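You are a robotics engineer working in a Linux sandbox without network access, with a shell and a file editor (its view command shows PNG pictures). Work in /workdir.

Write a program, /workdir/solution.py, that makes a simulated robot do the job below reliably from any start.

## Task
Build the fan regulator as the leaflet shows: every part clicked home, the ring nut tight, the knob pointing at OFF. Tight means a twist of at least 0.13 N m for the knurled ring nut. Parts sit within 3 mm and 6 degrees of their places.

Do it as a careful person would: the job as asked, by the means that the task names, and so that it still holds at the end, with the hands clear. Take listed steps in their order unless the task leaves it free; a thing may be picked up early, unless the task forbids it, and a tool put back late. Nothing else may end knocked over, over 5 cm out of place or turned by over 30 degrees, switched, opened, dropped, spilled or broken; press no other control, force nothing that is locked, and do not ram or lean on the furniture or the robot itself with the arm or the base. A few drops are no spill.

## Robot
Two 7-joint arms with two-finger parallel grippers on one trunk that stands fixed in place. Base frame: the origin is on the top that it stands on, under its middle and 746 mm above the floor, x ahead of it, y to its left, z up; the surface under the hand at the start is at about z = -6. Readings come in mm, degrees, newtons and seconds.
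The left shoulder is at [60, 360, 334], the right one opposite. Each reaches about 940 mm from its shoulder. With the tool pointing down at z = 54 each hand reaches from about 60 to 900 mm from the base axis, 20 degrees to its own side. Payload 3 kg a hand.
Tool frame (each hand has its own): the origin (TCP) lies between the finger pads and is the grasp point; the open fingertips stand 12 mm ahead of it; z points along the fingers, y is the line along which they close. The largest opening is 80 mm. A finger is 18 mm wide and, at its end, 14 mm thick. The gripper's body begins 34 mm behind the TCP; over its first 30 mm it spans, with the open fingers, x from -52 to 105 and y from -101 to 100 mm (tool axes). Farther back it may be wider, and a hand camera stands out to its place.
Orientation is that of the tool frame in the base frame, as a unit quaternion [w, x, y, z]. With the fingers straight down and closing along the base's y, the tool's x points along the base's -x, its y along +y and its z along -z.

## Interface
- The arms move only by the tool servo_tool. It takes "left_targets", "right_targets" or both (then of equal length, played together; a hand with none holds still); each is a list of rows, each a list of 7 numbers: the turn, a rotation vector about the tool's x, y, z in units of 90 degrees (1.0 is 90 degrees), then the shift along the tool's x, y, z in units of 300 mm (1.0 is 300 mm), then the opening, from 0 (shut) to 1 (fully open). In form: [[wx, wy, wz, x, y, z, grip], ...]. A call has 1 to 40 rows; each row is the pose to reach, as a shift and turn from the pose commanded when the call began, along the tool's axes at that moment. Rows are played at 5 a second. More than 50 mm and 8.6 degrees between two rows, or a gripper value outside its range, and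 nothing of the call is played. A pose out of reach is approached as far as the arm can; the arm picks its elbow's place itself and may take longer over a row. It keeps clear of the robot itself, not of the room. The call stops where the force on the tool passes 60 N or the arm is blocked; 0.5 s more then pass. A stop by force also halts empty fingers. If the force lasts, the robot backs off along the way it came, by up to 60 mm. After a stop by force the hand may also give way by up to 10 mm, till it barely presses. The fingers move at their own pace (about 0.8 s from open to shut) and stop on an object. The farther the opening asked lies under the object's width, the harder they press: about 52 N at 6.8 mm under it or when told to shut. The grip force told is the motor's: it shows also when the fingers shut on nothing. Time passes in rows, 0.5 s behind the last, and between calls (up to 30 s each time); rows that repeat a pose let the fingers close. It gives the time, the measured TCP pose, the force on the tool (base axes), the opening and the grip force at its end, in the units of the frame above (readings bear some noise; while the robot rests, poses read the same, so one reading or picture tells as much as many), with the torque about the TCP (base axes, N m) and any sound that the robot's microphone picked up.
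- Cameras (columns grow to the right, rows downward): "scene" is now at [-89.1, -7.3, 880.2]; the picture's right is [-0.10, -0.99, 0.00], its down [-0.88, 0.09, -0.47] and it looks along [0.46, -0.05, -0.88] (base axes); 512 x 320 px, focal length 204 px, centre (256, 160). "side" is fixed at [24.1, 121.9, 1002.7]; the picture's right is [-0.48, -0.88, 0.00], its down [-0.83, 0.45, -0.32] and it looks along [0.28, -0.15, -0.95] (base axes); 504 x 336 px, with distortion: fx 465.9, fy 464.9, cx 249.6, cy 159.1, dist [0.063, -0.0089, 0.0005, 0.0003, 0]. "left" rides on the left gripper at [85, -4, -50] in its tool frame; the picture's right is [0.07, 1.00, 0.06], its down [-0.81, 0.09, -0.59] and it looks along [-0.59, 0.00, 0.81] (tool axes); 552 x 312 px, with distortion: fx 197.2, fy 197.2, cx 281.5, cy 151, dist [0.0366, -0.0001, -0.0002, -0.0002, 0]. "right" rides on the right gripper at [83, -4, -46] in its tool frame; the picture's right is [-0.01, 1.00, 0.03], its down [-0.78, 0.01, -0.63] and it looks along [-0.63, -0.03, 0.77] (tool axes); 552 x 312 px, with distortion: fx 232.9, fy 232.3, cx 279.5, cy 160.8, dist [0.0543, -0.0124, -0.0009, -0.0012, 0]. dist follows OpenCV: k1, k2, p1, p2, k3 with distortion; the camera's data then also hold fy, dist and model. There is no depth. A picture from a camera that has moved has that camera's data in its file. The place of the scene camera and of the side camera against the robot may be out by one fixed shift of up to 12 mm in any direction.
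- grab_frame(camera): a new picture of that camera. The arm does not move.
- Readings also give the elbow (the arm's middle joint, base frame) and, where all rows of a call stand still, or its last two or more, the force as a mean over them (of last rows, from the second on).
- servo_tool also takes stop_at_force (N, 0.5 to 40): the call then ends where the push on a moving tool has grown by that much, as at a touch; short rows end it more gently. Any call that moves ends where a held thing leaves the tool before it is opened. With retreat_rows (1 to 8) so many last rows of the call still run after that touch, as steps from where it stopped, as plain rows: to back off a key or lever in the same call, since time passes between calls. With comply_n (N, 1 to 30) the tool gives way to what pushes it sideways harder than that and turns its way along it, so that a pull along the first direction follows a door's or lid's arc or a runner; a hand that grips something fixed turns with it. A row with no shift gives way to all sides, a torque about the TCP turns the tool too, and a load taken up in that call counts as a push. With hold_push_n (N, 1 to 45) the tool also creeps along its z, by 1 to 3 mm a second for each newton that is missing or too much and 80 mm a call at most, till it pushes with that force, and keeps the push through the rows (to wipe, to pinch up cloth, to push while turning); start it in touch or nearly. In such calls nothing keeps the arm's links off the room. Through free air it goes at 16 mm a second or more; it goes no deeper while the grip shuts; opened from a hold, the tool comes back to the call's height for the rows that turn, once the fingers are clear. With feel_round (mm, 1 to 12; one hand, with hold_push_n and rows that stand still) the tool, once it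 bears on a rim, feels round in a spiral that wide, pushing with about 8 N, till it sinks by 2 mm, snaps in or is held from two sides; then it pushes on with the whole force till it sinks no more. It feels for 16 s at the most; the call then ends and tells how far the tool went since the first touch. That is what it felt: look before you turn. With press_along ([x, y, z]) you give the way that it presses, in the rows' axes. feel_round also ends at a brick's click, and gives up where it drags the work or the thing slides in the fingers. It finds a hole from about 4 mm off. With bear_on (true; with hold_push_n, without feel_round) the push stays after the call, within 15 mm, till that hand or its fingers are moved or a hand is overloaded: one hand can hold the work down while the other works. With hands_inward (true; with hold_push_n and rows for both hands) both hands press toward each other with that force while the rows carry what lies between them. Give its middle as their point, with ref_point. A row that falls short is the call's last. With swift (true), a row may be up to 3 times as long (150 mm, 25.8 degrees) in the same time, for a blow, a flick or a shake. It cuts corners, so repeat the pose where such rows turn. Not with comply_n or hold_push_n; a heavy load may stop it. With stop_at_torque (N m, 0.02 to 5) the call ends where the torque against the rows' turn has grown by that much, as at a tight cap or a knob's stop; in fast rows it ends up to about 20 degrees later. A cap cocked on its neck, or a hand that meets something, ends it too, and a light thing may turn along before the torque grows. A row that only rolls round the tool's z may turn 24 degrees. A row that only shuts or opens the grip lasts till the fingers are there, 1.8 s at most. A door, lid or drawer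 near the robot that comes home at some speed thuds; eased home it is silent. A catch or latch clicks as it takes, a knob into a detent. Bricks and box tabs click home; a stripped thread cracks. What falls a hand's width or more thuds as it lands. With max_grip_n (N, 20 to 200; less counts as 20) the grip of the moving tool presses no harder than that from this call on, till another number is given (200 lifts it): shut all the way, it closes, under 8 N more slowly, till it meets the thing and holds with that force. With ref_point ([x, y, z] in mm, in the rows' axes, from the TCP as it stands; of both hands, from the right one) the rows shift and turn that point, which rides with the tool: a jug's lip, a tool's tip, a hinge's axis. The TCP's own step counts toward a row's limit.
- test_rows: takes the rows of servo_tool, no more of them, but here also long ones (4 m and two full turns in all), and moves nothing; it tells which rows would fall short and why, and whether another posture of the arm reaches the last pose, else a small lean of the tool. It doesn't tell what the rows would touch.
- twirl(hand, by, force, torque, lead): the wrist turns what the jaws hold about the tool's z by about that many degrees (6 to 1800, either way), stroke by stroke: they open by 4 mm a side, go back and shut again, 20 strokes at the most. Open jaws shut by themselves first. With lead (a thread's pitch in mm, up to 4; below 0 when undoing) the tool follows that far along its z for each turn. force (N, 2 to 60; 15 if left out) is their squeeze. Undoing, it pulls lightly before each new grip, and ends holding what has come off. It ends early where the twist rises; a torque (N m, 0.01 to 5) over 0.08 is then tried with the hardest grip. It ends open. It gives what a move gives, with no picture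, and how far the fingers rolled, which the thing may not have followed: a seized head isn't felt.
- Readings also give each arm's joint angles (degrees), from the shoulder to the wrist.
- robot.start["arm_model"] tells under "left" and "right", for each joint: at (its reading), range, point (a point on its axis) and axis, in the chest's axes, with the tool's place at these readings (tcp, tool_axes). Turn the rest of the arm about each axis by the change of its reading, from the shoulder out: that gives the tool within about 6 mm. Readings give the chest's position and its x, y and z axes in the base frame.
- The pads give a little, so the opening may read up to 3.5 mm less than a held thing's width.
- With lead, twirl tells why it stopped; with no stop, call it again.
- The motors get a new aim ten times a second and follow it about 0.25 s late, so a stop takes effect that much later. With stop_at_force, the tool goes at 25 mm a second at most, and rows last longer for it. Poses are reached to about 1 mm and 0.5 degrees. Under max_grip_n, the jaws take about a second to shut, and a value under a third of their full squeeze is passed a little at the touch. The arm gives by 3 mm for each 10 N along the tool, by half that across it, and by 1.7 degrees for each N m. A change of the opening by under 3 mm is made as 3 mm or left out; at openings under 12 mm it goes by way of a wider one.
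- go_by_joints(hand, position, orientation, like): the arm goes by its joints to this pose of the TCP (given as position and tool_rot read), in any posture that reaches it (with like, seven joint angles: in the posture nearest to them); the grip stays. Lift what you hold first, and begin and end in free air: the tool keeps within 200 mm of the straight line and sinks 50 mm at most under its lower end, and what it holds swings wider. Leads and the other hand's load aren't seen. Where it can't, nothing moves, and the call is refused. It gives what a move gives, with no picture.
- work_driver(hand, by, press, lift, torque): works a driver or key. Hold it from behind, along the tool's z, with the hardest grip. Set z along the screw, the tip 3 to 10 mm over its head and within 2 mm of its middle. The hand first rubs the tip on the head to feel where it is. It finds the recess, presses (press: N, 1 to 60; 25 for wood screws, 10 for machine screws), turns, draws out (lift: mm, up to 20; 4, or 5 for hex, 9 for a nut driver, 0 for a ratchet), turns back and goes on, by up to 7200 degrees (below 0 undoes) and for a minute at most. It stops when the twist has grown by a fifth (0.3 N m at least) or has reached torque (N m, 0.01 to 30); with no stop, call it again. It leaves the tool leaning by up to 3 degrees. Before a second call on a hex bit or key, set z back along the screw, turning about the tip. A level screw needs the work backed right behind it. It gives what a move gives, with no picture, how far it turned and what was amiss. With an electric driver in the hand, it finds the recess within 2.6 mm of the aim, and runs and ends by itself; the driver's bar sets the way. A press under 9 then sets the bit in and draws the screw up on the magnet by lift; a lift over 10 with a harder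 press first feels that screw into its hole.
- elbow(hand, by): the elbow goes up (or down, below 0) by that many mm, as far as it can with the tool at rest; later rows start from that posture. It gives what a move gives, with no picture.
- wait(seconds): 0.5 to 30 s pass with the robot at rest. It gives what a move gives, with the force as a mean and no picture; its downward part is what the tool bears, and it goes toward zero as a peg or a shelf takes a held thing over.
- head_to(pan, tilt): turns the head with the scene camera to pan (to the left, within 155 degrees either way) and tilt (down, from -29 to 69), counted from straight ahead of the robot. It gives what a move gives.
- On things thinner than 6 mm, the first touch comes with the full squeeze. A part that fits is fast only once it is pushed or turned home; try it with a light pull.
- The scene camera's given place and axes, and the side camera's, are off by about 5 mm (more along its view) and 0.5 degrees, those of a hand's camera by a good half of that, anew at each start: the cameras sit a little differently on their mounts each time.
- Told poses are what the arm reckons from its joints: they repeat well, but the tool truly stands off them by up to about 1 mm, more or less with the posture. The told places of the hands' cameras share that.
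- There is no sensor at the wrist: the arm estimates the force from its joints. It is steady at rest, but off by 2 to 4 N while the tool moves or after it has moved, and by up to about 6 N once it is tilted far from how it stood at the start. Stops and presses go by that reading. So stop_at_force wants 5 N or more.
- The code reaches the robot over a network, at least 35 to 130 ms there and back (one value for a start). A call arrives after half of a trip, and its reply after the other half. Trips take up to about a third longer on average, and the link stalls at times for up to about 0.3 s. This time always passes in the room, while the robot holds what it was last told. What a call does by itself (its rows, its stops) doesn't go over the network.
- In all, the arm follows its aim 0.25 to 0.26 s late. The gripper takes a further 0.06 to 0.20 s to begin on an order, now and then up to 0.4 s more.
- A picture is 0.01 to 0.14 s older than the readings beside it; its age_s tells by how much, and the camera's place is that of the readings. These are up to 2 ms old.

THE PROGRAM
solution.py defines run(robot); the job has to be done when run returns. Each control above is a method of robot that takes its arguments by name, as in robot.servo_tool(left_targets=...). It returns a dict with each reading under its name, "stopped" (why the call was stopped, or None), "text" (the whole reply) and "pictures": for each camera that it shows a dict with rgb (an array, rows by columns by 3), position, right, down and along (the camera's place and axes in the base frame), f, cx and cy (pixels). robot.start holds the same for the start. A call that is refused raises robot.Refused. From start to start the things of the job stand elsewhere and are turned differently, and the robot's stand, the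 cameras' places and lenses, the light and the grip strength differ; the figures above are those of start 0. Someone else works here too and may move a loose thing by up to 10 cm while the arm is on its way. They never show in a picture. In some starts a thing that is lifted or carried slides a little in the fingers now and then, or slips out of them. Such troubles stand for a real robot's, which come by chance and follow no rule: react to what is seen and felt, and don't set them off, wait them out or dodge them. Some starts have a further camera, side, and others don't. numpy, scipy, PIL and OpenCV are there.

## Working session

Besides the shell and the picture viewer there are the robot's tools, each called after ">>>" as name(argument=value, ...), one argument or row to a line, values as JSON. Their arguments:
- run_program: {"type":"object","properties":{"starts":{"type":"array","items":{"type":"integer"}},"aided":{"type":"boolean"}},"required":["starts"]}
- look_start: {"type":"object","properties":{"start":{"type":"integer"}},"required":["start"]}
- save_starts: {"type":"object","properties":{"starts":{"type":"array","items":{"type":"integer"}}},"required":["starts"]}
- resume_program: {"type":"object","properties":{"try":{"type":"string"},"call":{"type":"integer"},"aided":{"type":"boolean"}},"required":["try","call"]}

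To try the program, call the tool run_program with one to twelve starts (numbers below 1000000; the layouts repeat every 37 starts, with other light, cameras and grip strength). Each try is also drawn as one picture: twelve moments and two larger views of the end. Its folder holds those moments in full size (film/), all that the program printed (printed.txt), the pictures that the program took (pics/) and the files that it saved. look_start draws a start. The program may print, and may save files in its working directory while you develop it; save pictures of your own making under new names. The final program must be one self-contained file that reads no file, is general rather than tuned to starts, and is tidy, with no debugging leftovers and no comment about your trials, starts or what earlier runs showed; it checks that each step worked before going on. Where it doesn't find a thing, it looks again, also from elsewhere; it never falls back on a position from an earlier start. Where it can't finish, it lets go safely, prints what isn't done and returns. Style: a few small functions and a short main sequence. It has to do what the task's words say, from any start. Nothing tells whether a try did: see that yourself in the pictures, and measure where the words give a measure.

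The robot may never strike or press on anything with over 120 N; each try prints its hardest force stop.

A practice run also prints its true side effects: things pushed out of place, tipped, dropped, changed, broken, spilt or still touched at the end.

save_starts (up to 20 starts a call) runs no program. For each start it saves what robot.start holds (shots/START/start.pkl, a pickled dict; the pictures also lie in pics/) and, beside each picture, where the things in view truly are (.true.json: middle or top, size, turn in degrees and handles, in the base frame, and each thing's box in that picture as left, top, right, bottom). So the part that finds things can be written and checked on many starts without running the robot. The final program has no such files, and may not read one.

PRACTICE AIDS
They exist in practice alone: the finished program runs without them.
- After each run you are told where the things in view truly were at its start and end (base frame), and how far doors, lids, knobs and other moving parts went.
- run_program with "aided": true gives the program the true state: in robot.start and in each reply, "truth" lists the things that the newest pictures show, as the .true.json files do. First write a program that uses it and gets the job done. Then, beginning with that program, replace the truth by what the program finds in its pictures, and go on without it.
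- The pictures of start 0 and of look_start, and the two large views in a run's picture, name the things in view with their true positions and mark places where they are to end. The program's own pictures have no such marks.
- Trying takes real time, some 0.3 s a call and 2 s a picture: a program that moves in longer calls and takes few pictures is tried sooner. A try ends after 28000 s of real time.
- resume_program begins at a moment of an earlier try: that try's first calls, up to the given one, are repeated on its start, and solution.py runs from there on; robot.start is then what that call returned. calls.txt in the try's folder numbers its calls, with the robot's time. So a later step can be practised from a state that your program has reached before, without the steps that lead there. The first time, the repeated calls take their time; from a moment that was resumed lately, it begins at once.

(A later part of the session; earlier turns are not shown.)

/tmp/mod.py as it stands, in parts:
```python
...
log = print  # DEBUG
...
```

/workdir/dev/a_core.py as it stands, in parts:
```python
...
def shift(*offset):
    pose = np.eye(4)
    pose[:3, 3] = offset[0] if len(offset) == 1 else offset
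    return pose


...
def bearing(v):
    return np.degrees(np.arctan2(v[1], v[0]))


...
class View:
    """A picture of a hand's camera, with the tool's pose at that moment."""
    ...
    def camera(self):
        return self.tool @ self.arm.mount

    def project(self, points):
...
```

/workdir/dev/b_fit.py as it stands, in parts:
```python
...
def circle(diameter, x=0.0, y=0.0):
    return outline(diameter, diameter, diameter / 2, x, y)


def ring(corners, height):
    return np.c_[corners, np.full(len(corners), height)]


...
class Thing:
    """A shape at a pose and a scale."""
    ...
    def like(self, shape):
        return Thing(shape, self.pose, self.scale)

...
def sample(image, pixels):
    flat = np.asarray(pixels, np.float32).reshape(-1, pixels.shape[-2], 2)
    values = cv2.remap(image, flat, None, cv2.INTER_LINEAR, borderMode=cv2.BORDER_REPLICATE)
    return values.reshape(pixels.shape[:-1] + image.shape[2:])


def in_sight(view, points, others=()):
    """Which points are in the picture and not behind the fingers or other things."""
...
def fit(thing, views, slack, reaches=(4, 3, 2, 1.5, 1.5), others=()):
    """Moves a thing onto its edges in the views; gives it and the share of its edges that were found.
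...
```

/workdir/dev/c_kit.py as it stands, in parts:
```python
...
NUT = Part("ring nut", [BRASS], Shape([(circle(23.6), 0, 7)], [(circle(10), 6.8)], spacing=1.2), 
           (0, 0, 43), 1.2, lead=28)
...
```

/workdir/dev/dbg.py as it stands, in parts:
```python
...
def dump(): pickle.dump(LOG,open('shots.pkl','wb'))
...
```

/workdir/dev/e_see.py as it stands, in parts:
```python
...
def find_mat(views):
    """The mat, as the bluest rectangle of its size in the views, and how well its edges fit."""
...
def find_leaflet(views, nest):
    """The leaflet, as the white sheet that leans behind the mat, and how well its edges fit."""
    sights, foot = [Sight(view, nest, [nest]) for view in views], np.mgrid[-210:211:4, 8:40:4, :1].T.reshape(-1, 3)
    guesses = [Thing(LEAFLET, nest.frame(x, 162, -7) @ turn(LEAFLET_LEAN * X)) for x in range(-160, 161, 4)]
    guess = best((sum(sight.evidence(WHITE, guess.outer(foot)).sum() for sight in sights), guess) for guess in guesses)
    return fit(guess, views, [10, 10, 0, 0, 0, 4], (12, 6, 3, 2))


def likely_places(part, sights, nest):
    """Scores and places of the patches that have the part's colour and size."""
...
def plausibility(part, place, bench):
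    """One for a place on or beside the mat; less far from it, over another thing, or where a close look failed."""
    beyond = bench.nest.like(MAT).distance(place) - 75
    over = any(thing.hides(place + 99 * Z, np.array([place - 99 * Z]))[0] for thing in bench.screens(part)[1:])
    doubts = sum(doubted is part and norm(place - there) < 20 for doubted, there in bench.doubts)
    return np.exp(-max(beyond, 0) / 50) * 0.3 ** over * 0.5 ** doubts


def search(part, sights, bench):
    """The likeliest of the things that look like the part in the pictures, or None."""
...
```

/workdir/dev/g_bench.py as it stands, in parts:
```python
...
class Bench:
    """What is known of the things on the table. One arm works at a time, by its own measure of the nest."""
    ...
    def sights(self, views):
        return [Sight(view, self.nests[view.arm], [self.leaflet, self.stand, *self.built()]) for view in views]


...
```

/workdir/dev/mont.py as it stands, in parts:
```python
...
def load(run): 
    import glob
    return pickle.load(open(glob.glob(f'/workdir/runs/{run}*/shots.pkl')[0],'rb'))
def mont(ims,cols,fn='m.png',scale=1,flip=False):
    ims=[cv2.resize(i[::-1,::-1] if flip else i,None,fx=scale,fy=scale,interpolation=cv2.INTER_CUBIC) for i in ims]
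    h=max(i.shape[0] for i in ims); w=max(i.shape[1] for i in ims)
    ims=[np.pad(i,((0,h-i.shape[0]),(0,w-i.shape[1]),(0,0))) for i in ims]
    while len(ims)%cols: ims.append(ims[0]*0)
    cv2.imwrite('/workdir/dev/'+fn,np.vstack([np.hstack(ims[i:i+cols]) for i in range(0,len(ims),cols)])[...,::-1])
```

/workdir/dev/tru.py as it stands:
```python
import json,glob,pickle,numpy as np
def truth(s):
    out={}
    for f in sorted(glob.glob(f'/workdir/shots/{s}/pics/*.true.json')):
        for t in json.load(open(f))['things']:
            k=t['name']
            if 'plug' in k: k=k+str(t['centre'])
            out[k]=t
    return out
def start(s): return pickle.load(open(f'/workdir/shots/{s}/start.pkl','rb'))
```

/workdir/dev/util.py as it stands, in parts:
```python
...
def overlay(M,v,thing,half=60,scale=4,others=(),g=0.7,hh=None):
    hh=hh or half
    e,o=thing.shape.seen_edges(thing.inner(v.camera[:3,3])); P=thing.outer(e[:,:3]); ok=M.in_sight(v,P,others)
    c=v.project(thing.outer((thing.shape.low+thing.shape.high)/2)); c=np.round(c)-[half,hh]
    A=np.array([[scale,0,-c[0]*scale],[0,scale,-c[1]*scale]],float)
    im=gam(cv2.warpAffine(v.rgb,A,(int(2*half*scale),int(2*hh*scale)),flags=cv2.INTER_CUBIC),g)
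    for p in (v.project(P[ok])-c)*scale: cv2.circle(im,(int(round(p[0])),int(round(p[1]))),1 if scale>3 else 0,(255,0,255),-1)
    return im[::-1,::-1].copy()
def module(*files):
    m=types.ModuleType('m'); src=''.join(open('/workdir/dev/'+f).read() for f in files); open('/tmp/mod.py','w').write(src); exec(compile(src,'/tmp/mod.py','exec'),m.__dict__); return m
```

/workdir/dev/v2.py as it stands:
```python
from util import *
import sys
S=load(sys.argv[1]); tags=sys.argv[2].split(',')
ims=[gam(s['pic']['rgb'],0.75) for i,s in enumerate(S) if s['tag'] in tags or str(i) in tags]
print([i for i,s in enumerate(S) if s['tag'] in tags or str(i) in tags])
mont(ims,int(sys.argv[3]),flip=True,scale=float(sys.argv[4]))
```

```bash
cd /workdir/dev; export OMP_NUM_THREADS=1; cat > rb.py <<'E'
"""Rebuild the bench of a run offline from its logged pictures."""
from util import *
import tru as TR, sys, os, time
TN={'cover':'regulator cover','ring nut':'knurled ring nut','knob':'regulator knob'}
def full(): return module('a_core.py','b_fit.py','c_kit.py','d_move.py','e_see.py','f_plan.py','g_bench.py','h_work.py')
def bench(M,run):
    S=load(run); n=int(run.split('start')[1])%37
    B=M.Bench(types.SimpleNamespace(start=TR.start(n))); arms={a.side:a for a in B.arms}
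    V=[]; T={}
    for i,s in enumerate(S):
        a=arms[s['side']]; a.told_mount=s['told']; a.width=s['width']; v=M.View(s['pic'],s['tool'],a); v.tag=s['tag']; v.index=i; v.truth=s.get('truth')
        T={**T,**{t['name']:t for t in v.truth or []}}; v.T=T; V.append(v)
    pre=[v for v in V if v.tag=='']; survey=[v for v in pre if v.camera[2,3]>270]
    f=f'/tmp/rb_{run}.pkl'
    if not os.path.exists(f):
        for a in B.arms: a.mount=a.told_mount
        mat,_=M.find_mat(survey); out={}
        for a in B.arms:
            N,q=M.fit(mat.like(M.NEST),[v for v in pre if v.arm is a],[5,5,5,0,0,2,0.03,5,3,5,0.4,0.4,0.4],(16,8,5,3,2,1.5,1.5)); out[a.side]=(a.mount,N.pose,N.scale)
        out['leaflet']=M.find_leaflet(survey,N)[0].pose; pickle.dump(out,open(f,'wb'))
    out=pickle.load(open(f,'rb'))
    for a in B.arms: a.mount,P,s=out[a.side]; B.nests[a]=M.Thing(M.NEST,P,s); a.width=80
    B.leaflet=M.Thing(M.LEAFLET,out['leaflet'])
    return V,survey,B
E
cat > n1.py <<'E'
from rb import *
M=full(); ims=[]
for run in ['023_start2','023_start5','023_start14']:
    V,vs,B=bench(M,run); S=B.sights(vs); t=np.array(vs[-1].T['knurled ring nut']['centre'],float)
    print(run,t,sorted([(round(float(s),2),p[:2].tolist(),round(float(M.plausibility(M.NUT,p,B)),2)) for s,p in M.likely_places(M.NUT,S,B.nest)])[::-1][:6])
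    for s in S:
        if M.in_sight(s.view,t[None])[0]:
            pts=t+M.ring(M.circle(17),3.5); px=s.view.project(pts); tone=M.sample(s.tone,px).mean(0)
            print('  ',s.view.index,'hue %.0f sat %.2f light %.2f'%(M.bearing(tone),np.hypot(*tone[:2]),tone[2]),M.sample(s.standout,px).mean().round(2),M.sample(s.view.rgb,px).mean(0))
            ims.append(overlay(M,s.view,M.Thing(M.NUT.shape,M.shift(t-[0,0,3.5])),40,2))
mont(ims,6)
E
python n1.py; grep -h " stock" ../runs/023_start{2,5,14}/log.txt | cut -c1-120
```

```text
023_start2 [ 250. -262.   11.] [(0.48, [264.0, 150.0], 1.0), (0.25, [204.0, -444.0], 0.15), (0.23, [219.0, -483.0], 0.07), (0.21, [252.0, 567.0], 0.18), (0.19, [225.0, 558.0], 0.21), (0.18, [249.0, -264.0], 1.0)]
   0 hue 91 sat 0.05 light 0.72 1.0 [248.08 248.66 236.42]
   3 hue 79 sat 0.91 light 0.02 0.99 [160.79 133.51  51.61]
023_start5 [ 243. -227.    9.] [(0.46, [459.0, 288.0], 1.0), (0.4, [330.0, 582.0], 0.04), (0.29, [138.0, -564.0], 0.04), (0.19, [243.0, -228.0], 1.0), (0.16, [156.0, -453.0], 0.34)]
   0 hue 90 sat 0.19 light 0.77 1.0 [254.65 254.6  210.11]
   3 hue 77 sat 1.03 light 0.19 1.0 [186.4  144.44  50.15]
023_start14 [ 251. -243.    9.] [(0.47, [318.0, 369.0], 1.0), (0.28, [291.0, 588.0], 0.15), (0.28, [228.0, 618.0], 0.09), (0.26, [216.0, -396.0], 0.3), (0.19, [252.0, -243.0], 1.0), (0.18, [330.0, 678.0], 0.02)]
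   0 hue 71 sat 0.16 light 0.60 1.0 [242.05 229.91 202.87]
   3 hue 72 sat 1.17 light -0.16 1.0 [154.86 103.62  30.31]
 stock cover [0.75, 0.02, 0.02, 0.01] err [ 0.3  0.8 -1. ] tilt 0/0 yaw -0
 stock circuit board [0.37] err [-0.7  6.6 -0.1] tilt 0/0 yaw -0
 stock knob [0.73, 0.05, 0.04, -0.16] err [-0.1  0.5  0.5] tilt 0/0 yaw -3
 stock rotary switch [0.63, -0.0] err [ 0.3  0.2 -0.5] tilt 90/90
 stock dial plate [0.59, 0.04, 0.06, -0.05] err [ 0.7 -0.  -1.2] tilt 0/0 yaw -0
 stock large capacitor [0.51, 0.03, 0.05] err [-0.2  1.   0.4] tilt 90/90
 stock ceramic resistor [0.8, -0.11, 0.16, 0.15] err [ 1.2  0.4 -0.9] tilt 83/90
 stock ring nut [-0.03, 0.0, 0.16, 0.14] err [-25.7 823.1  -4.6] tilt 102/0
 stock medium capacitor [0.31] err [-3.7  1.6  3.6] tilt 90/90
 stock terminal block [0.66, 0.13, 0.11, -0.03] err [ 0.2  0.4 -0.5] tilt 90/90
 stock small capacitor [0.79, 0.04] err [-0.2  0.1 -1. ] tilt 90/90
 stock cover [0.73, 0.05, 0.16, 0.03] err [-0.8  0.3 -1.7] tilt 0/0 yaw 0
 stock circuit board [0.54] err [-0.2 -0.   0.2] tilt 0/0 yaw -0
 stock knob [0.53, 0.1, 0.05, 0.15] err [-0.6  0.8 -0.7] tilt 0/0 yaw -2
 stock rotary switch [0.6] err [-0.6  0.5 -1.3] tilt 90/90
 stock dial plate [0.57] err [ 0.1  0.4 -1.6] tilt 0/0 yaw 0
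 stock large capacitor [0.83, 0.0, 0.01] err [-0.8  0.3 -0.3] tilt 90/90
 stock ceramic resistor [0.8, 0.38, 0.35, 0.4] err [-0.6 -0.1 -0.7] tilt 90/90
 stock ring nut [0.0, 0.02, 0.14, 0.01] err [ -87.2 -222.2    2.8] tilt 68/0
 stock medium capacitor [0.58, 0.0] err [-0.2  1.2 -1.8] tilt 99/90
 stock terminal block [0.75, 0.09, 0.01, 0.0] err [-1.   0.3 -0.7] tilt 90/90
 stock small capacitor [0.81, -0.0, -0.0, -0.01] err [-0.8 -0.2 -0.4] tilt 90/90
 stock cover [0.58, 0.05, 0.01, 0.01] err [-0.3  0.4 -1.4] tilt 0/0 yaw -0
 stock circuit board [0.46] err [ 0.3  0.1 -0.7] tilt 0/0 yaw 0
 stock knob [0.76, -0.03, 0.05, 0.05] err [-0.  -0.2  1.6] tilt 0/0 yaw -0
 stock rotary switch [0.52, 0.23, 0.07] err [ 0.4 -0.9 -1.2] tilt 90/90
 stock dial plate [0.7, -0.01] err [-0.5  0.7 -0.6] tilt 0/0 yaw -0
 stock large capacitor [0.67, 0.02, 0.03] err [ 0.3 -0.4  0. ] tilt 90/90
 stock ceramic resistor [0.52, -0.1, 0.18, 0.15] err [-1.1 -0.1 -0.1] tilt 90/90
 stock ring nut [0.0, 0.0, 0.15, 0.08] err [ -36.5 -154.9   -4.1] tilt 79/0
 stock medium capacitor [0.42] err [ 0.8 -0.6 -0.8] tilt 90/90
 stock terminal block [0.63, 0.0, 0.09, 0.0] err [-0.3 -0.9 -0.6] tilt 90/90
 stock small capacitor [0.62, -0.06, 0.01, -0.02] err [-1.  -0.6  0.1] tilt 90/90
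```

View /workdir/dev/m.png

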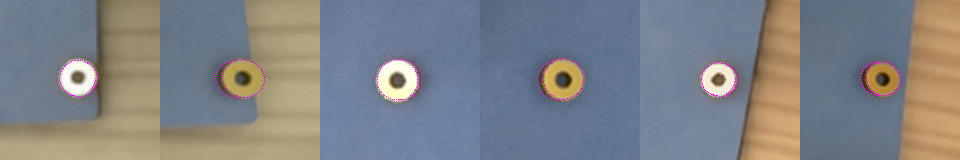

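```bash
cd /workdir/runs; awk '/^ring nut/{f=1} f' 023_start4/log.txt | sed 's/  */ /g; s/\[ /[/g' | cut -c1-200 | uniq | head -60; cat 023_start*/log.txt | grep " short " | sed 's/.*\] [0-9]* //' | cut -c1-60 | sed 's/[0-9]\+/N/g' | sort | uniq -c | sort -rn | head; cd ../dev; python v2.py 023_start4 160,161,162 2 1.4
```

```text
ring nut t1391 call 949
 locate ['r160', 'r162'] q0.67 a0.99 err [0.6 0.5 0.1] tilt 0/0 yaw -173
 short left [179.58 -320.07 9.72] [69.41 59.92 0. 78.32 56.26 65.9 46.28] 21 row 21: the arm would meet the robot's body; short
 short left [179.58 -320.07 9.72] [69.41 59.92 0. 78.32 56.26 65.9 46.28] 22 row 22: the arm would meet the robot's body; short
 short right [179.58 -320.07 9.72] [16.1 20.61 0. 165.73 3.92 43.72 -0.59] 28 row 27: the arm would meet the robot's body; short
 short right [179.58 -320.07 9.72] [16.1 20.61 0. 165.73 3.92 43.72 -0.59] 29 row 28: the arm would meet the robot's body; short
 short right [179.58 -320.07 9.72] [16.1 20.61 0. 165.73 3.92 43.72 -0.59] 22 row 21: the arm would meet the robot's body; short
 short left [179.58 -320.07 9.72] [69.41 59.92 0. 78.32 56.26 65.9 46.28] 21 row 21: the arm would meet the robot's body; short
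 short left [179.58 -320.07 9.72] [69.41 59.92 0. 78.32 56.26 65.9 46.28] 22 row 22: the arm would meet the robot's body; short
 short right [179.58 -320.07 9.72] [16.1 20.61 0. 165.73 3.92 43.72 -0.59] 28 row 27: the arm would meet the robot's body; short
 short right [179.58 -320.07 9.72] [16.1 20.61 0. 165.73 3.92 43.72 -0.59] 29 row 28: the arm would meet the robot's body; short
 short right [179.58 -320.07 9.72] [16.1 20.61 0. 165.73 3.92 43.72 -0.59] 22 row 21: the arm would meet the robot's body; short
 short left [179.58 -320.07 9.72] [69.41 59.92 0. 78.32 56.26 65.9 46.28] 21 row 21: the arm would meet the robot's body; short
 short left [179.58 -320.07 9.72] [69.41 59.92 0. 78.32 56.26 65.9 46.28] 22 row 22: the arm would meet the robot's body; short
 short right [179.58 -320.07 9.72] [16.1 20.61 0. 165.73 3.92 43.72 -0.59] 28 row 27: the arm would meet the robot's body; short
 short right [179.58 -320.07 9.72] [16.1 20.61 0. 165.73 3.92 43.72 -0.59] 29 row 28: the arm would meet the robot's body; short
 short right [179.58 -320.07 9.72] [16.1 20.61 0. 165.73 3.92 43.72 -0.59] 22 row 21: the arm would meet the robot's body; short
 short left [179.58 -320.07 9.72] [69.41 59.92 0. 78.32 56.26 65.9 46.28] 21 row 21: the arm would meet the robot's body; short
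 short left [179.58 -320.07 9.72] [69.41 59.92 0. 78.32 56.26 65.9 46.28] 22 row 22: the arm would meet the robot's body; short
 short right [179.58 -320.07 9.72] [16.1 20.61 0. 165.73 3.92 43.72 -0.59] 28 row 27: the arm would meet the robot's body; short
 short right [179.58 -320.07 9.72] [16.1 20.61 0. 165.73 3.92 43.72 -0.59] 29 row 28: the arm would meet the robot's body; short
 short right [179.58 -320.07 9.72] [16.1 20.61 0. 165.73 3.92 43.72 -0.59] 22 row 21: the arm would meet the robot's body; short
 short left [179.58 -320.07 9.72] [69.41 59.92 0. 78.32 56.26 65.9 46.28] 21 row 21: the arm would meet the robot's body; short
 short left [179.58 -320.07 9.72] [69.41 59.92 0. 78.32 56.26 65.9 46.28] 22 row 22: the arm would meet the robot's body; short
 short right [179.58 -320.07 9.72] [16.1 20.61 0. 165.73 3.92 43.72 -0.59] 28 row 27: the arm would meet the robot's body; short
 short right [179.58 -320.07 9.72] [16.1 20.61 0. 165.73 3.92 43.72 -0.59] 29 row 28: the arm would meet the robot's body; short
 short right [179.58 -320.07 9.72] [16.1 20.61 0. 165.73 3.92 43.72 -0.59] 22 row 21: the arm would meet the robot's body; short
 short left [179.58 -320.07 9.72] [69.41 59.92 0. 78.32 56.26 65.9 46.28] 21 row 21: the arm would meet the robot's body; short
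 short left [179.58 -320.07 9.72] [69.41 59.92 0. 78.32 56.26 65.9 46.28] 22 row 22: the arm would meet the robot's body; short
 short right [179.58 -320.07 9.72] [16.1 20.61 0. 165.73 3.92 43.72 -0.59] 28 row 27: the arm would meet the robot's body; short
 short right [179.58 -320.07 9.72] [16.1 20.61 0. 165.73 3.92 43.72 -0.59] 29 row 28: the arm would meet the robot's body; short
 short right [179.58 -320.07 9.72] [16.1 20.61 0. 165.73 3.92 43.72 -0.59] 22 row 21: the arm would meet the robot's body; short
 short left [179.58 -320.07 9.72] [69.41 59.92 0. 78.32 56.26 65.9 46.28] 21 row 21: the arm would meet the robot's body; short
 short left [179.58 -320.07 9.72] [69.41 59.92 0. 78.32 56.26 65.9 46.28] 22 row 22: the arm would meet the robot's body; short
 short right [179.58 -320.07 9.72] [16.1 20.61 0. 165.73 3.92 43.72 -0.59] 28 row 27: the arm would meet the robot's body; short
 short right [179.58 -320.07 9.72] [16.1 20.61 0. 165.73 3.92 43.72 -0.59] 29 row 28: the arm would meet the robot's body; short
 short right [179.58 -320.07 9.72] [16.1 20.61 0. 165.73 3.92 43.72 -0.59] 22 row 21: the arm would meet the robot's body; short
 short left [179.58 -320.07 9.72] [69.41 59.92 0. 78.32 56.26 65.9 46.28] 21 row 21: the arm would meet the robot's body; short
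 short left [179.58 -320.07 9.72] [69.41 59.92 0. 78.32 56.26 65.9 46.28] 22 row 22: the arm would meet the robot's body; short
 FAILED no way to take the ring nut was found t1405 call 1018
Traceback (most recent call last):
 File "solution.py", line 1574, in run
 try: run2(Spy(robot))
 ~~~~^^^^^^^^^^^^
 File "solution.py", line 1530, in run
 build(bench)
 ~~~~~^^^^^^^
 File "solution.py", line 1521, in build
 advance(bench, part)
 ~~~~~~~^^^^^^^^^^^^^
 File "solution.py", line 1492, in advance
 follow_nest(bench, look_around(bench, [bench.active], bench.nest.outer(20 * Z)))
 ~~~~~~~~~~~^^^^^^^^^^^^^^^^^^^^^^^^^^^^^^^^^^^^^^^^^^^^^^^^^^^^^^^^^^^^^^^^^^^^^
 File "solution.py", line 1370, in follow_nest
 found, quality = refit(host, views, [3, 3, 1, 0, 0, 1], others + ([load.at(views[0].tool @ load.pose)] if load else []))
 ~~~~~^^^^^^^^^^^^^^^^^^^^^^^^^^^^^^^^^^^^^^^^^^^^^^^^^^^^^^^^^^^^^^^^^^^^^^^^^^^^^^^^^^^^^^^^^^^^^^^^^^
 File "solution.py", line 1349, in refit
 near, far = (fit(thing, views, slack, (*first, 3, 2, 1.5, 1.5), others) for first in [(), (14, 7)])
 ^^^^^^^^^
 File "solution.py", line 1349, in <genexpr>
     57 row N: the arm would meet the robot's body; short
[160, 161, 162]
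```

View /workdir/dev/m.png

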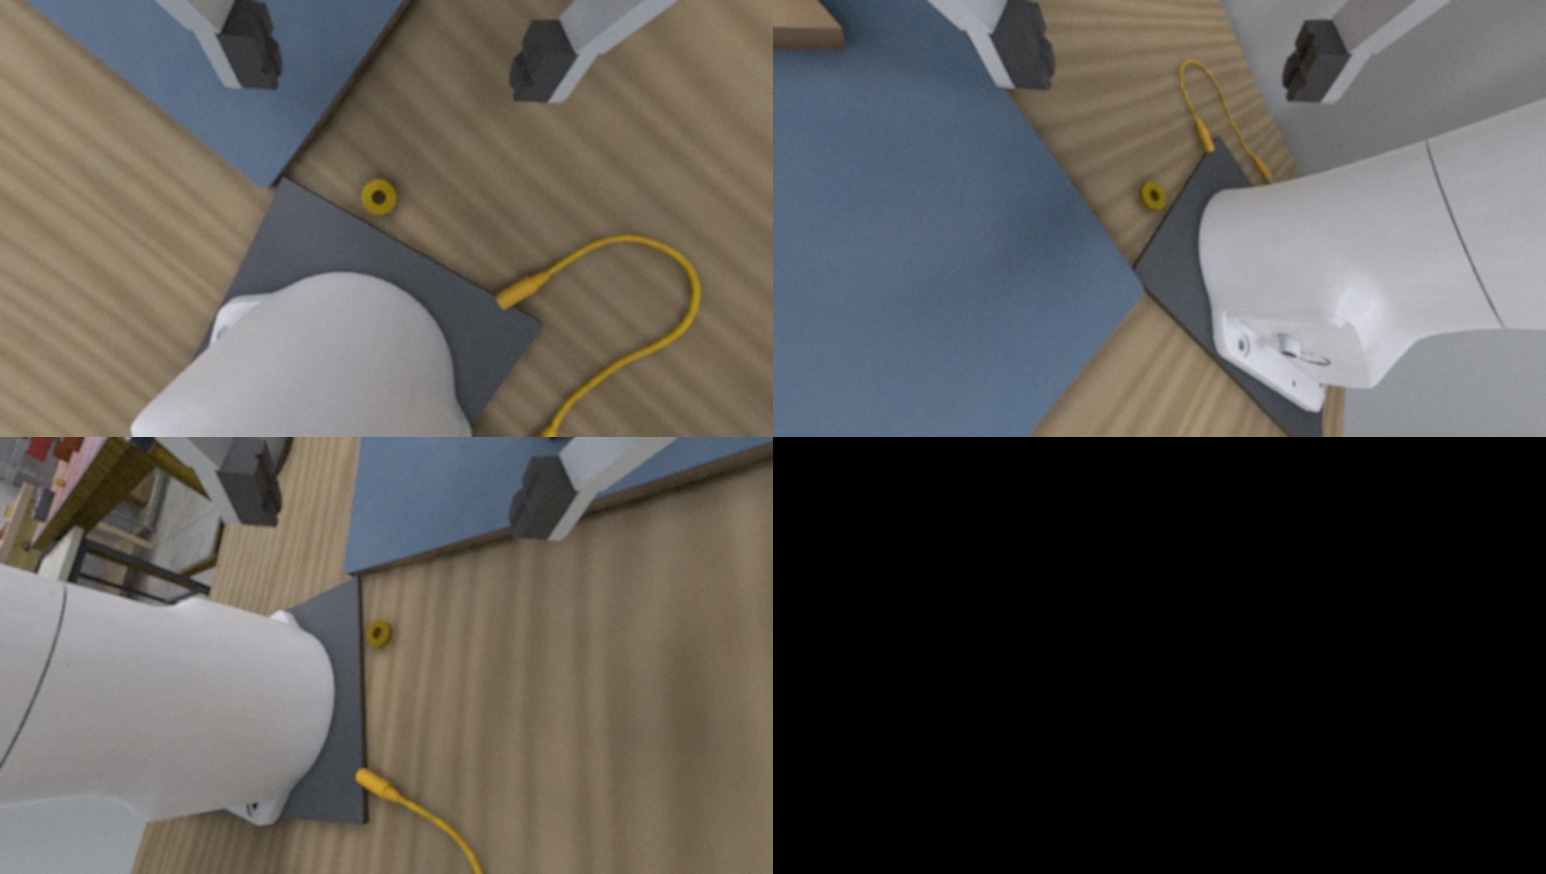

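```bash
cd /workdir/runs; awk '/^rotary/{f=1} /^small/{f=0} f' 023_start4/log.txt | grep -v " stock" | sed 's/  */ /g; s/\[ /[/g' | cut -c1-150 | awk 'NR<14 || NR>36'; grep -B6 "carried there" 023_start{3,10}/log.txt | sed 's/  */ /g; s/\[ /[/g' | cut -c1-200; cd ../dev; python - <<'E'
import tru as TR, numpy as np
for a,b in ((0,37),(1,38),(2,39)):
    A,B=TR.truth(a),TR.truth(b)
    print([(k[-6:],(np.array(B[k]['centre'])-A[k]['centre']).astype(int).tolist(),A[k]['tilt'],B[k]['tilt']) for k in A if k in B])
E
```

```text
rotary switch t209 call 133
 locate ['r28', 'r30'] q0.53 a0.96 err [1.2 -0.2 0.3] tilt 90/90
 picked right tilt 0->0 cost 0.4 w 28.1/28.1 t235 call 149
 locate ['r31', 'r33'] q0.51 a0.94 err [0.3 0.6 -0.4] tilt 90/90
 picked right tilt 25->50 cost -3.5 w 28.1/28.1 t283 call 174
 locate ['r34', 'r36'] q0.48 a0.36 err [0.6 -0.5 -0.4] tilt 0/0 yaw 0
 picked right tilt 0->0 cost -7.9 FINAL w 27.0/28.1 t328 call 197
 load 37 q0.41/0.41 [-0.01 -0.02 -1.15] [-0. 0. -0.] err [-0.1 -0.9 1. ] tilt 0/0 yaw -0
 host 1 q0.87/0.87 [0.1 0.1] [-0.1]
 touch [-0.4 0.5 2.3] [-0.3 -1. 1.7] 38 err [0.2 -0.4 -0.5] tilt 0/0 yaw 180
 touch [-0.2 0.4 2.2] [-1. -2. 0.6] 39 err [0.2 -0.4 -0.5] tilt 0/0 yaw 180
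 touch [0.7 0.3 2.3] [-1.3 -0.9 2.3] 40 err [0.2 0.6 -0.5] tilt 0/0 yaw 180
 touch [-1.9 -0. 4.6] [-1.9 -1.3 1.7] 41 err [0.2 -1.4 -3.5] tilt 0/0 yaw 180
 press 40.0/8 39.8/38 39.0/44 snap
 host 3 q0.71/0.71 [0.6 0.9] [0.4]
 inspect 74 q0.52/0.53 [-0.1 -0.2 -0.7] [-0. -0.3 0.2] snap err [1.2 0.2 -0.2] tilt 0/0 yaw 0
 FITTED seated
023_start3/log.txt- short right [235.95 363.59 15.7 ] [76.44 55.45 0. 86.06 -8.89 24.96 -67. ] 18 row 1: the arm would meet the other arm; short by 
023_start3/log.txt- short right [235.95 363.59 15.7 ] [76.44 55.45 0. 86.06 -8.89 24.96 -67. ] 28 row 1: the arm would meet the other arm; short by 
023_start3/log.txt- picked right tilt 4->-19 cost 1.7 w 30.0/25.8 t723 call 478
023_start3/log.txt- short right [290.53 -169.85 21.98] [40.35 14.17 0. 160.51 57.51 21.79 -166.34] 24 row 20: the arm would meet the robot's body; short
023_start3/log.txt- short right [290.53 -169.85 21.98] [40.35 14.17 0. 160.51 57.51 21.79 -166.34] 26 row 22: the arm would meet the robot's body; short
023_start3/log.txt- short right [290.53 -169.85 21.98] [40.35 14.17 0. 160.51 57.51 21.79 -166.34] 23 row 21: the arm would meet the robot's body; short
023_start3/log.txt: FAILED the part can't be carried there t725 call 482
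--
023_start10/log.txt-large capacitor t588 call 368
023_start10/log.txt- locate ['r67', 'r69'] q0.82 a0.88 err [-1.2 0.3 -0.5] tilt 90/90
023_start10/log.txt- picked right tilt 25->50 cost -3.4 w 25.6/26.3 t611 call 384
023_start10/log.txt- short right [222.22 44.06 22.58] [79.58 37.12 0. 118.5 -31.9 69.84 -16.49] 27 row 24: the arm would meet the other arm; short by
023_start10/log.txt- short right [222.22 44.06 22.58] [79.58 37.12 0. 118.5 -31.9 69.84 -16.49] 30 row 27: the arm would meet the other arm; short by
023_start10/log.txt- short right [222.22 44.06 22.58] [79.58 37.12 0. 118.5 -31.9 69.84 -16.49] 34 row 5: the arm would meet the other arm; short by 
023_start10/log.txt: FAILED the part can't be carried there t612 call 388Traceback (most recent call last):
  File "<stdin>", line 4, in <module>
KeyError: 'tilt'
```

```bash
cd /workdir/dev; cat > st.py <<'E'
import re,sys,glob,numpy as np,collections
np.set_printoptions(suppress=True,precision=1,linewidth=200)
def arrs(l): return [np.array(a.split(),float) for a in re.findall(r'\[([-\d. e+]+)\]',l)]
R=collections.defaultdict(lambda:collections.defaultdict(list))
for f in sorted(sum([glob.glob(f'/workdir/runs/{a}*/log.txt') for a in sys.argv[1:]],[])):
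    part=None; n=f.split('start')[1].split('/')[0]; T=[]
    for l in open(f):
        if re.match(r'[a-z ]+ t\d+ call',l) and l[0]!=' ': part=l.split(' t')[0][:8]
        w=l.split()[:1]
        if w==['touch']: T.append(float(arrs(l)[0][2]))
        elif T and w!=['short']: R[part]['touch'].append(f'{T[0]}' if len(T)==1 else f'#{n}:{T[:3]}..{len(T)}->{T[-1]}'); T=[]
        if w==['locate']: m=re.search(r'q([\d.]+) a(-?[\d.]+)',l); R[part]['locate q'].append(float(m[1])); R[part]['locate a'].append(float(m[2]))
        if w in (['load'],['inspect']): m=re.search(r'q([\d.]+)/([\d.]+)',l); R[part][w[0]+' q'].append(max(float(m[1]),float(m[2]))); R[part][w[0]+' z'].append(float(arrs(l)[0][2]))
        if w==['press']: m=re.findall(r'/(-?\d+)',l); R[part]['press'].append((m[-1] if m else '0')+('!' if 'NO CLICK' in l else ''))
for p,d in R.items():
    print(p,' | '.join(k+' %.2f %.2f %.2f'%tuple(np.percentile(v,[0,50,100])) for k,v in d.items() if k not in('touch','press')))
    print('    touch',*d['touch'],'| press',*d['press'])
E
python st.py 023
```

```text
circuit  locate q 0.73 0.85 0.89 | locate a 0.77 0.87 0.93 | load q 0.60 0.79 0.84 | load z -1.08 0.34 2.81 | inspect q 0.80 0.87 0.92 | inspect z -0.30 -0.20 0.10
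    touch 1.7 0.4 1.3 #13:[5.8, 1.0]..2->1.0 0.8 1.1 1.2 1.7 0.9 1.1 1.2 #9:[6.4, 1.3]..2->1.3 | press 25 31 43 40 14 41 9 39 12 13 15 44
rotary s locate q 0.47 0.55 0.69 | locate a 0.36 0.73 0.98 | load q 0.36 0.47 0.55 | load z -1.15 0.33 1.37 | inspect q 0.53 0.59 0.64 | inspect z -1.20 -0.70 -0.30
    touch 1.2 0.0 1.0 1.4 1.4 0.9 1.4 #4:[2.3, 2.2, 2.3]..20->2.3 1.8 0.1 -0.6 1.0 1.1 | press 18 0 44 18 30 21 47 44 23 0 46 50
small ca locate q 0.59 0.74 0.84 | locate a 0.18 0.92 1.00 | load q 0.67 0.72 0.79 | load z -0.32 0.46 1.42 | inspect q 0.64 0.70 0.81 | inspect z -0.90 -0.35 0.30
    touch 0.2 0.1 -0.0 -0.5 0.1 0.0 1.2 1.9 -1.1 -0.0 0.4 0.2 | press 0 12 0 0 0 0 12 27 0 0 0 16
medium c locate q 0.57 0.75 0.90 | locate a 0.45 0.83 0.99 | load q 0.61 0.69 0.77 | load z -0.34 0.41 1.80 | inspect q 0.69 0.76 0.92 | inspect z -0.80 -0.40 0.00
    touch 0.4 -0.5 0.2 -0.1 0.2 -0.1 1.1 1.4 -0.9 -0.9 -0.1 0.9 | press 0 0 0 0 0 0 24 18 0 0 0 13
large ca locate q 0.58 0.81 0.91 | locate a -0.10 0.73 1.00 | load q 0.52 0.67 0.79 | load z -0.22 0.46 1.19 | inspect q 0.57 0.76 0.85 | inspect z -0.60 -0.30 0.00
    touch 1.0 0.8 0.6 1.0 1.1 -0.0 0.7 1.8 0.0 -1.1 1.1 1.1 | press 7 28 0 17 14 0 44 29 12 0 11 30
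terminal locate q 0.60 0.69 0.84 | locate a 0.66 0.97 1.00 | load q 0.47 0.60 0.67 | load z -0.43 -0.05 0.47 | inspect q 0.56 0.70 0.75 | inspect z 0.00 0.40 0.90
    touch 0.1 0.3 0.2 1.5 0.4 0.2 1.1 1.5 1.0 1.3 0.0 1.4 | press 0 0 0 28 0 0 11 26 24 10 0 12
ceramic  locate q 0.64 0.81 0.93 | locate a 0.13 0.79 0.96 | load q 0.53 0.67 0.77 | load z 0.21 0.60 1.28 | inspect q 0.75 0.82 0.92 | inspect z -1.00 -0.45 0.10
    touch 0.4 0.9 0.8 1.0 0.8 0.8 0.8 1.4 0.0 0.7 0.9 0.9 | press 18 18 20 11 20 14 20 18 17 16 15 12
cover locate q 0.71 0.80 0.86 | locate a 0.63 0.77 0.91 | load q 0.38 0.77 0.84 | load z -0.25 0.05 0.32 | inspect q 0.71 0.85 0.90 | inspect z -0.50 -0.25 0.00
    touch -0.4 1.3 0.9 1.1 -0.2 1.3 0.8 1.0 0.7 1.5 1.2 0.8 | press 0 31 46 43 0 38 19 32 30 39 36 11
dial pla locate q 0.63 0.69 0.77 | locate a 0.52 0.88 0.95 | load q 0.48 0.59 0.73 | load z -0.59 -0.29 0.86 | inspect q 0.64 0.71 0.84 | inspect z -0.80 -0.35 0.00
    touch 0.7 0.6 -0.1 0.2 0.8 0.7 0.3 0.3 -0.9 0.5 #7:[10.5, 0.0]..2->0.0 #9:[10.6, -0.3]..2->-0.3 | press 20! 21! 22! 25! 20! 26! 21! 23! 26! 24! 24! 21!
ring nut locate q 0.00 0.69 0.94 | locate a 0.00 0.96 0.99 | load q 0.51 0.61 0.72 | load z -0.50 0.00 1.35 | inspect q 0.55 0.61 0.90 | inspect z -1.00 0.80 1.90
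    touch 10.1 9.3 10.8 7.9 7.8 9.0 10.1 | press
knob locate q 0.40 0.48 0.56 | locate a 0.36 0.94 0.99 | load q 0.42 0.61 0.70 | load z 0.18 1.15 1.99 | inspect q 0.45 0.47 0.54 | inspect z -0.70 -0.45 0.70
    touch 2.1 1.3 0.9 0.8 0.7 #7:[11.4, 1.5]..2->1.5 2.1 | press 17 18 39 10 0 25 30 42
```

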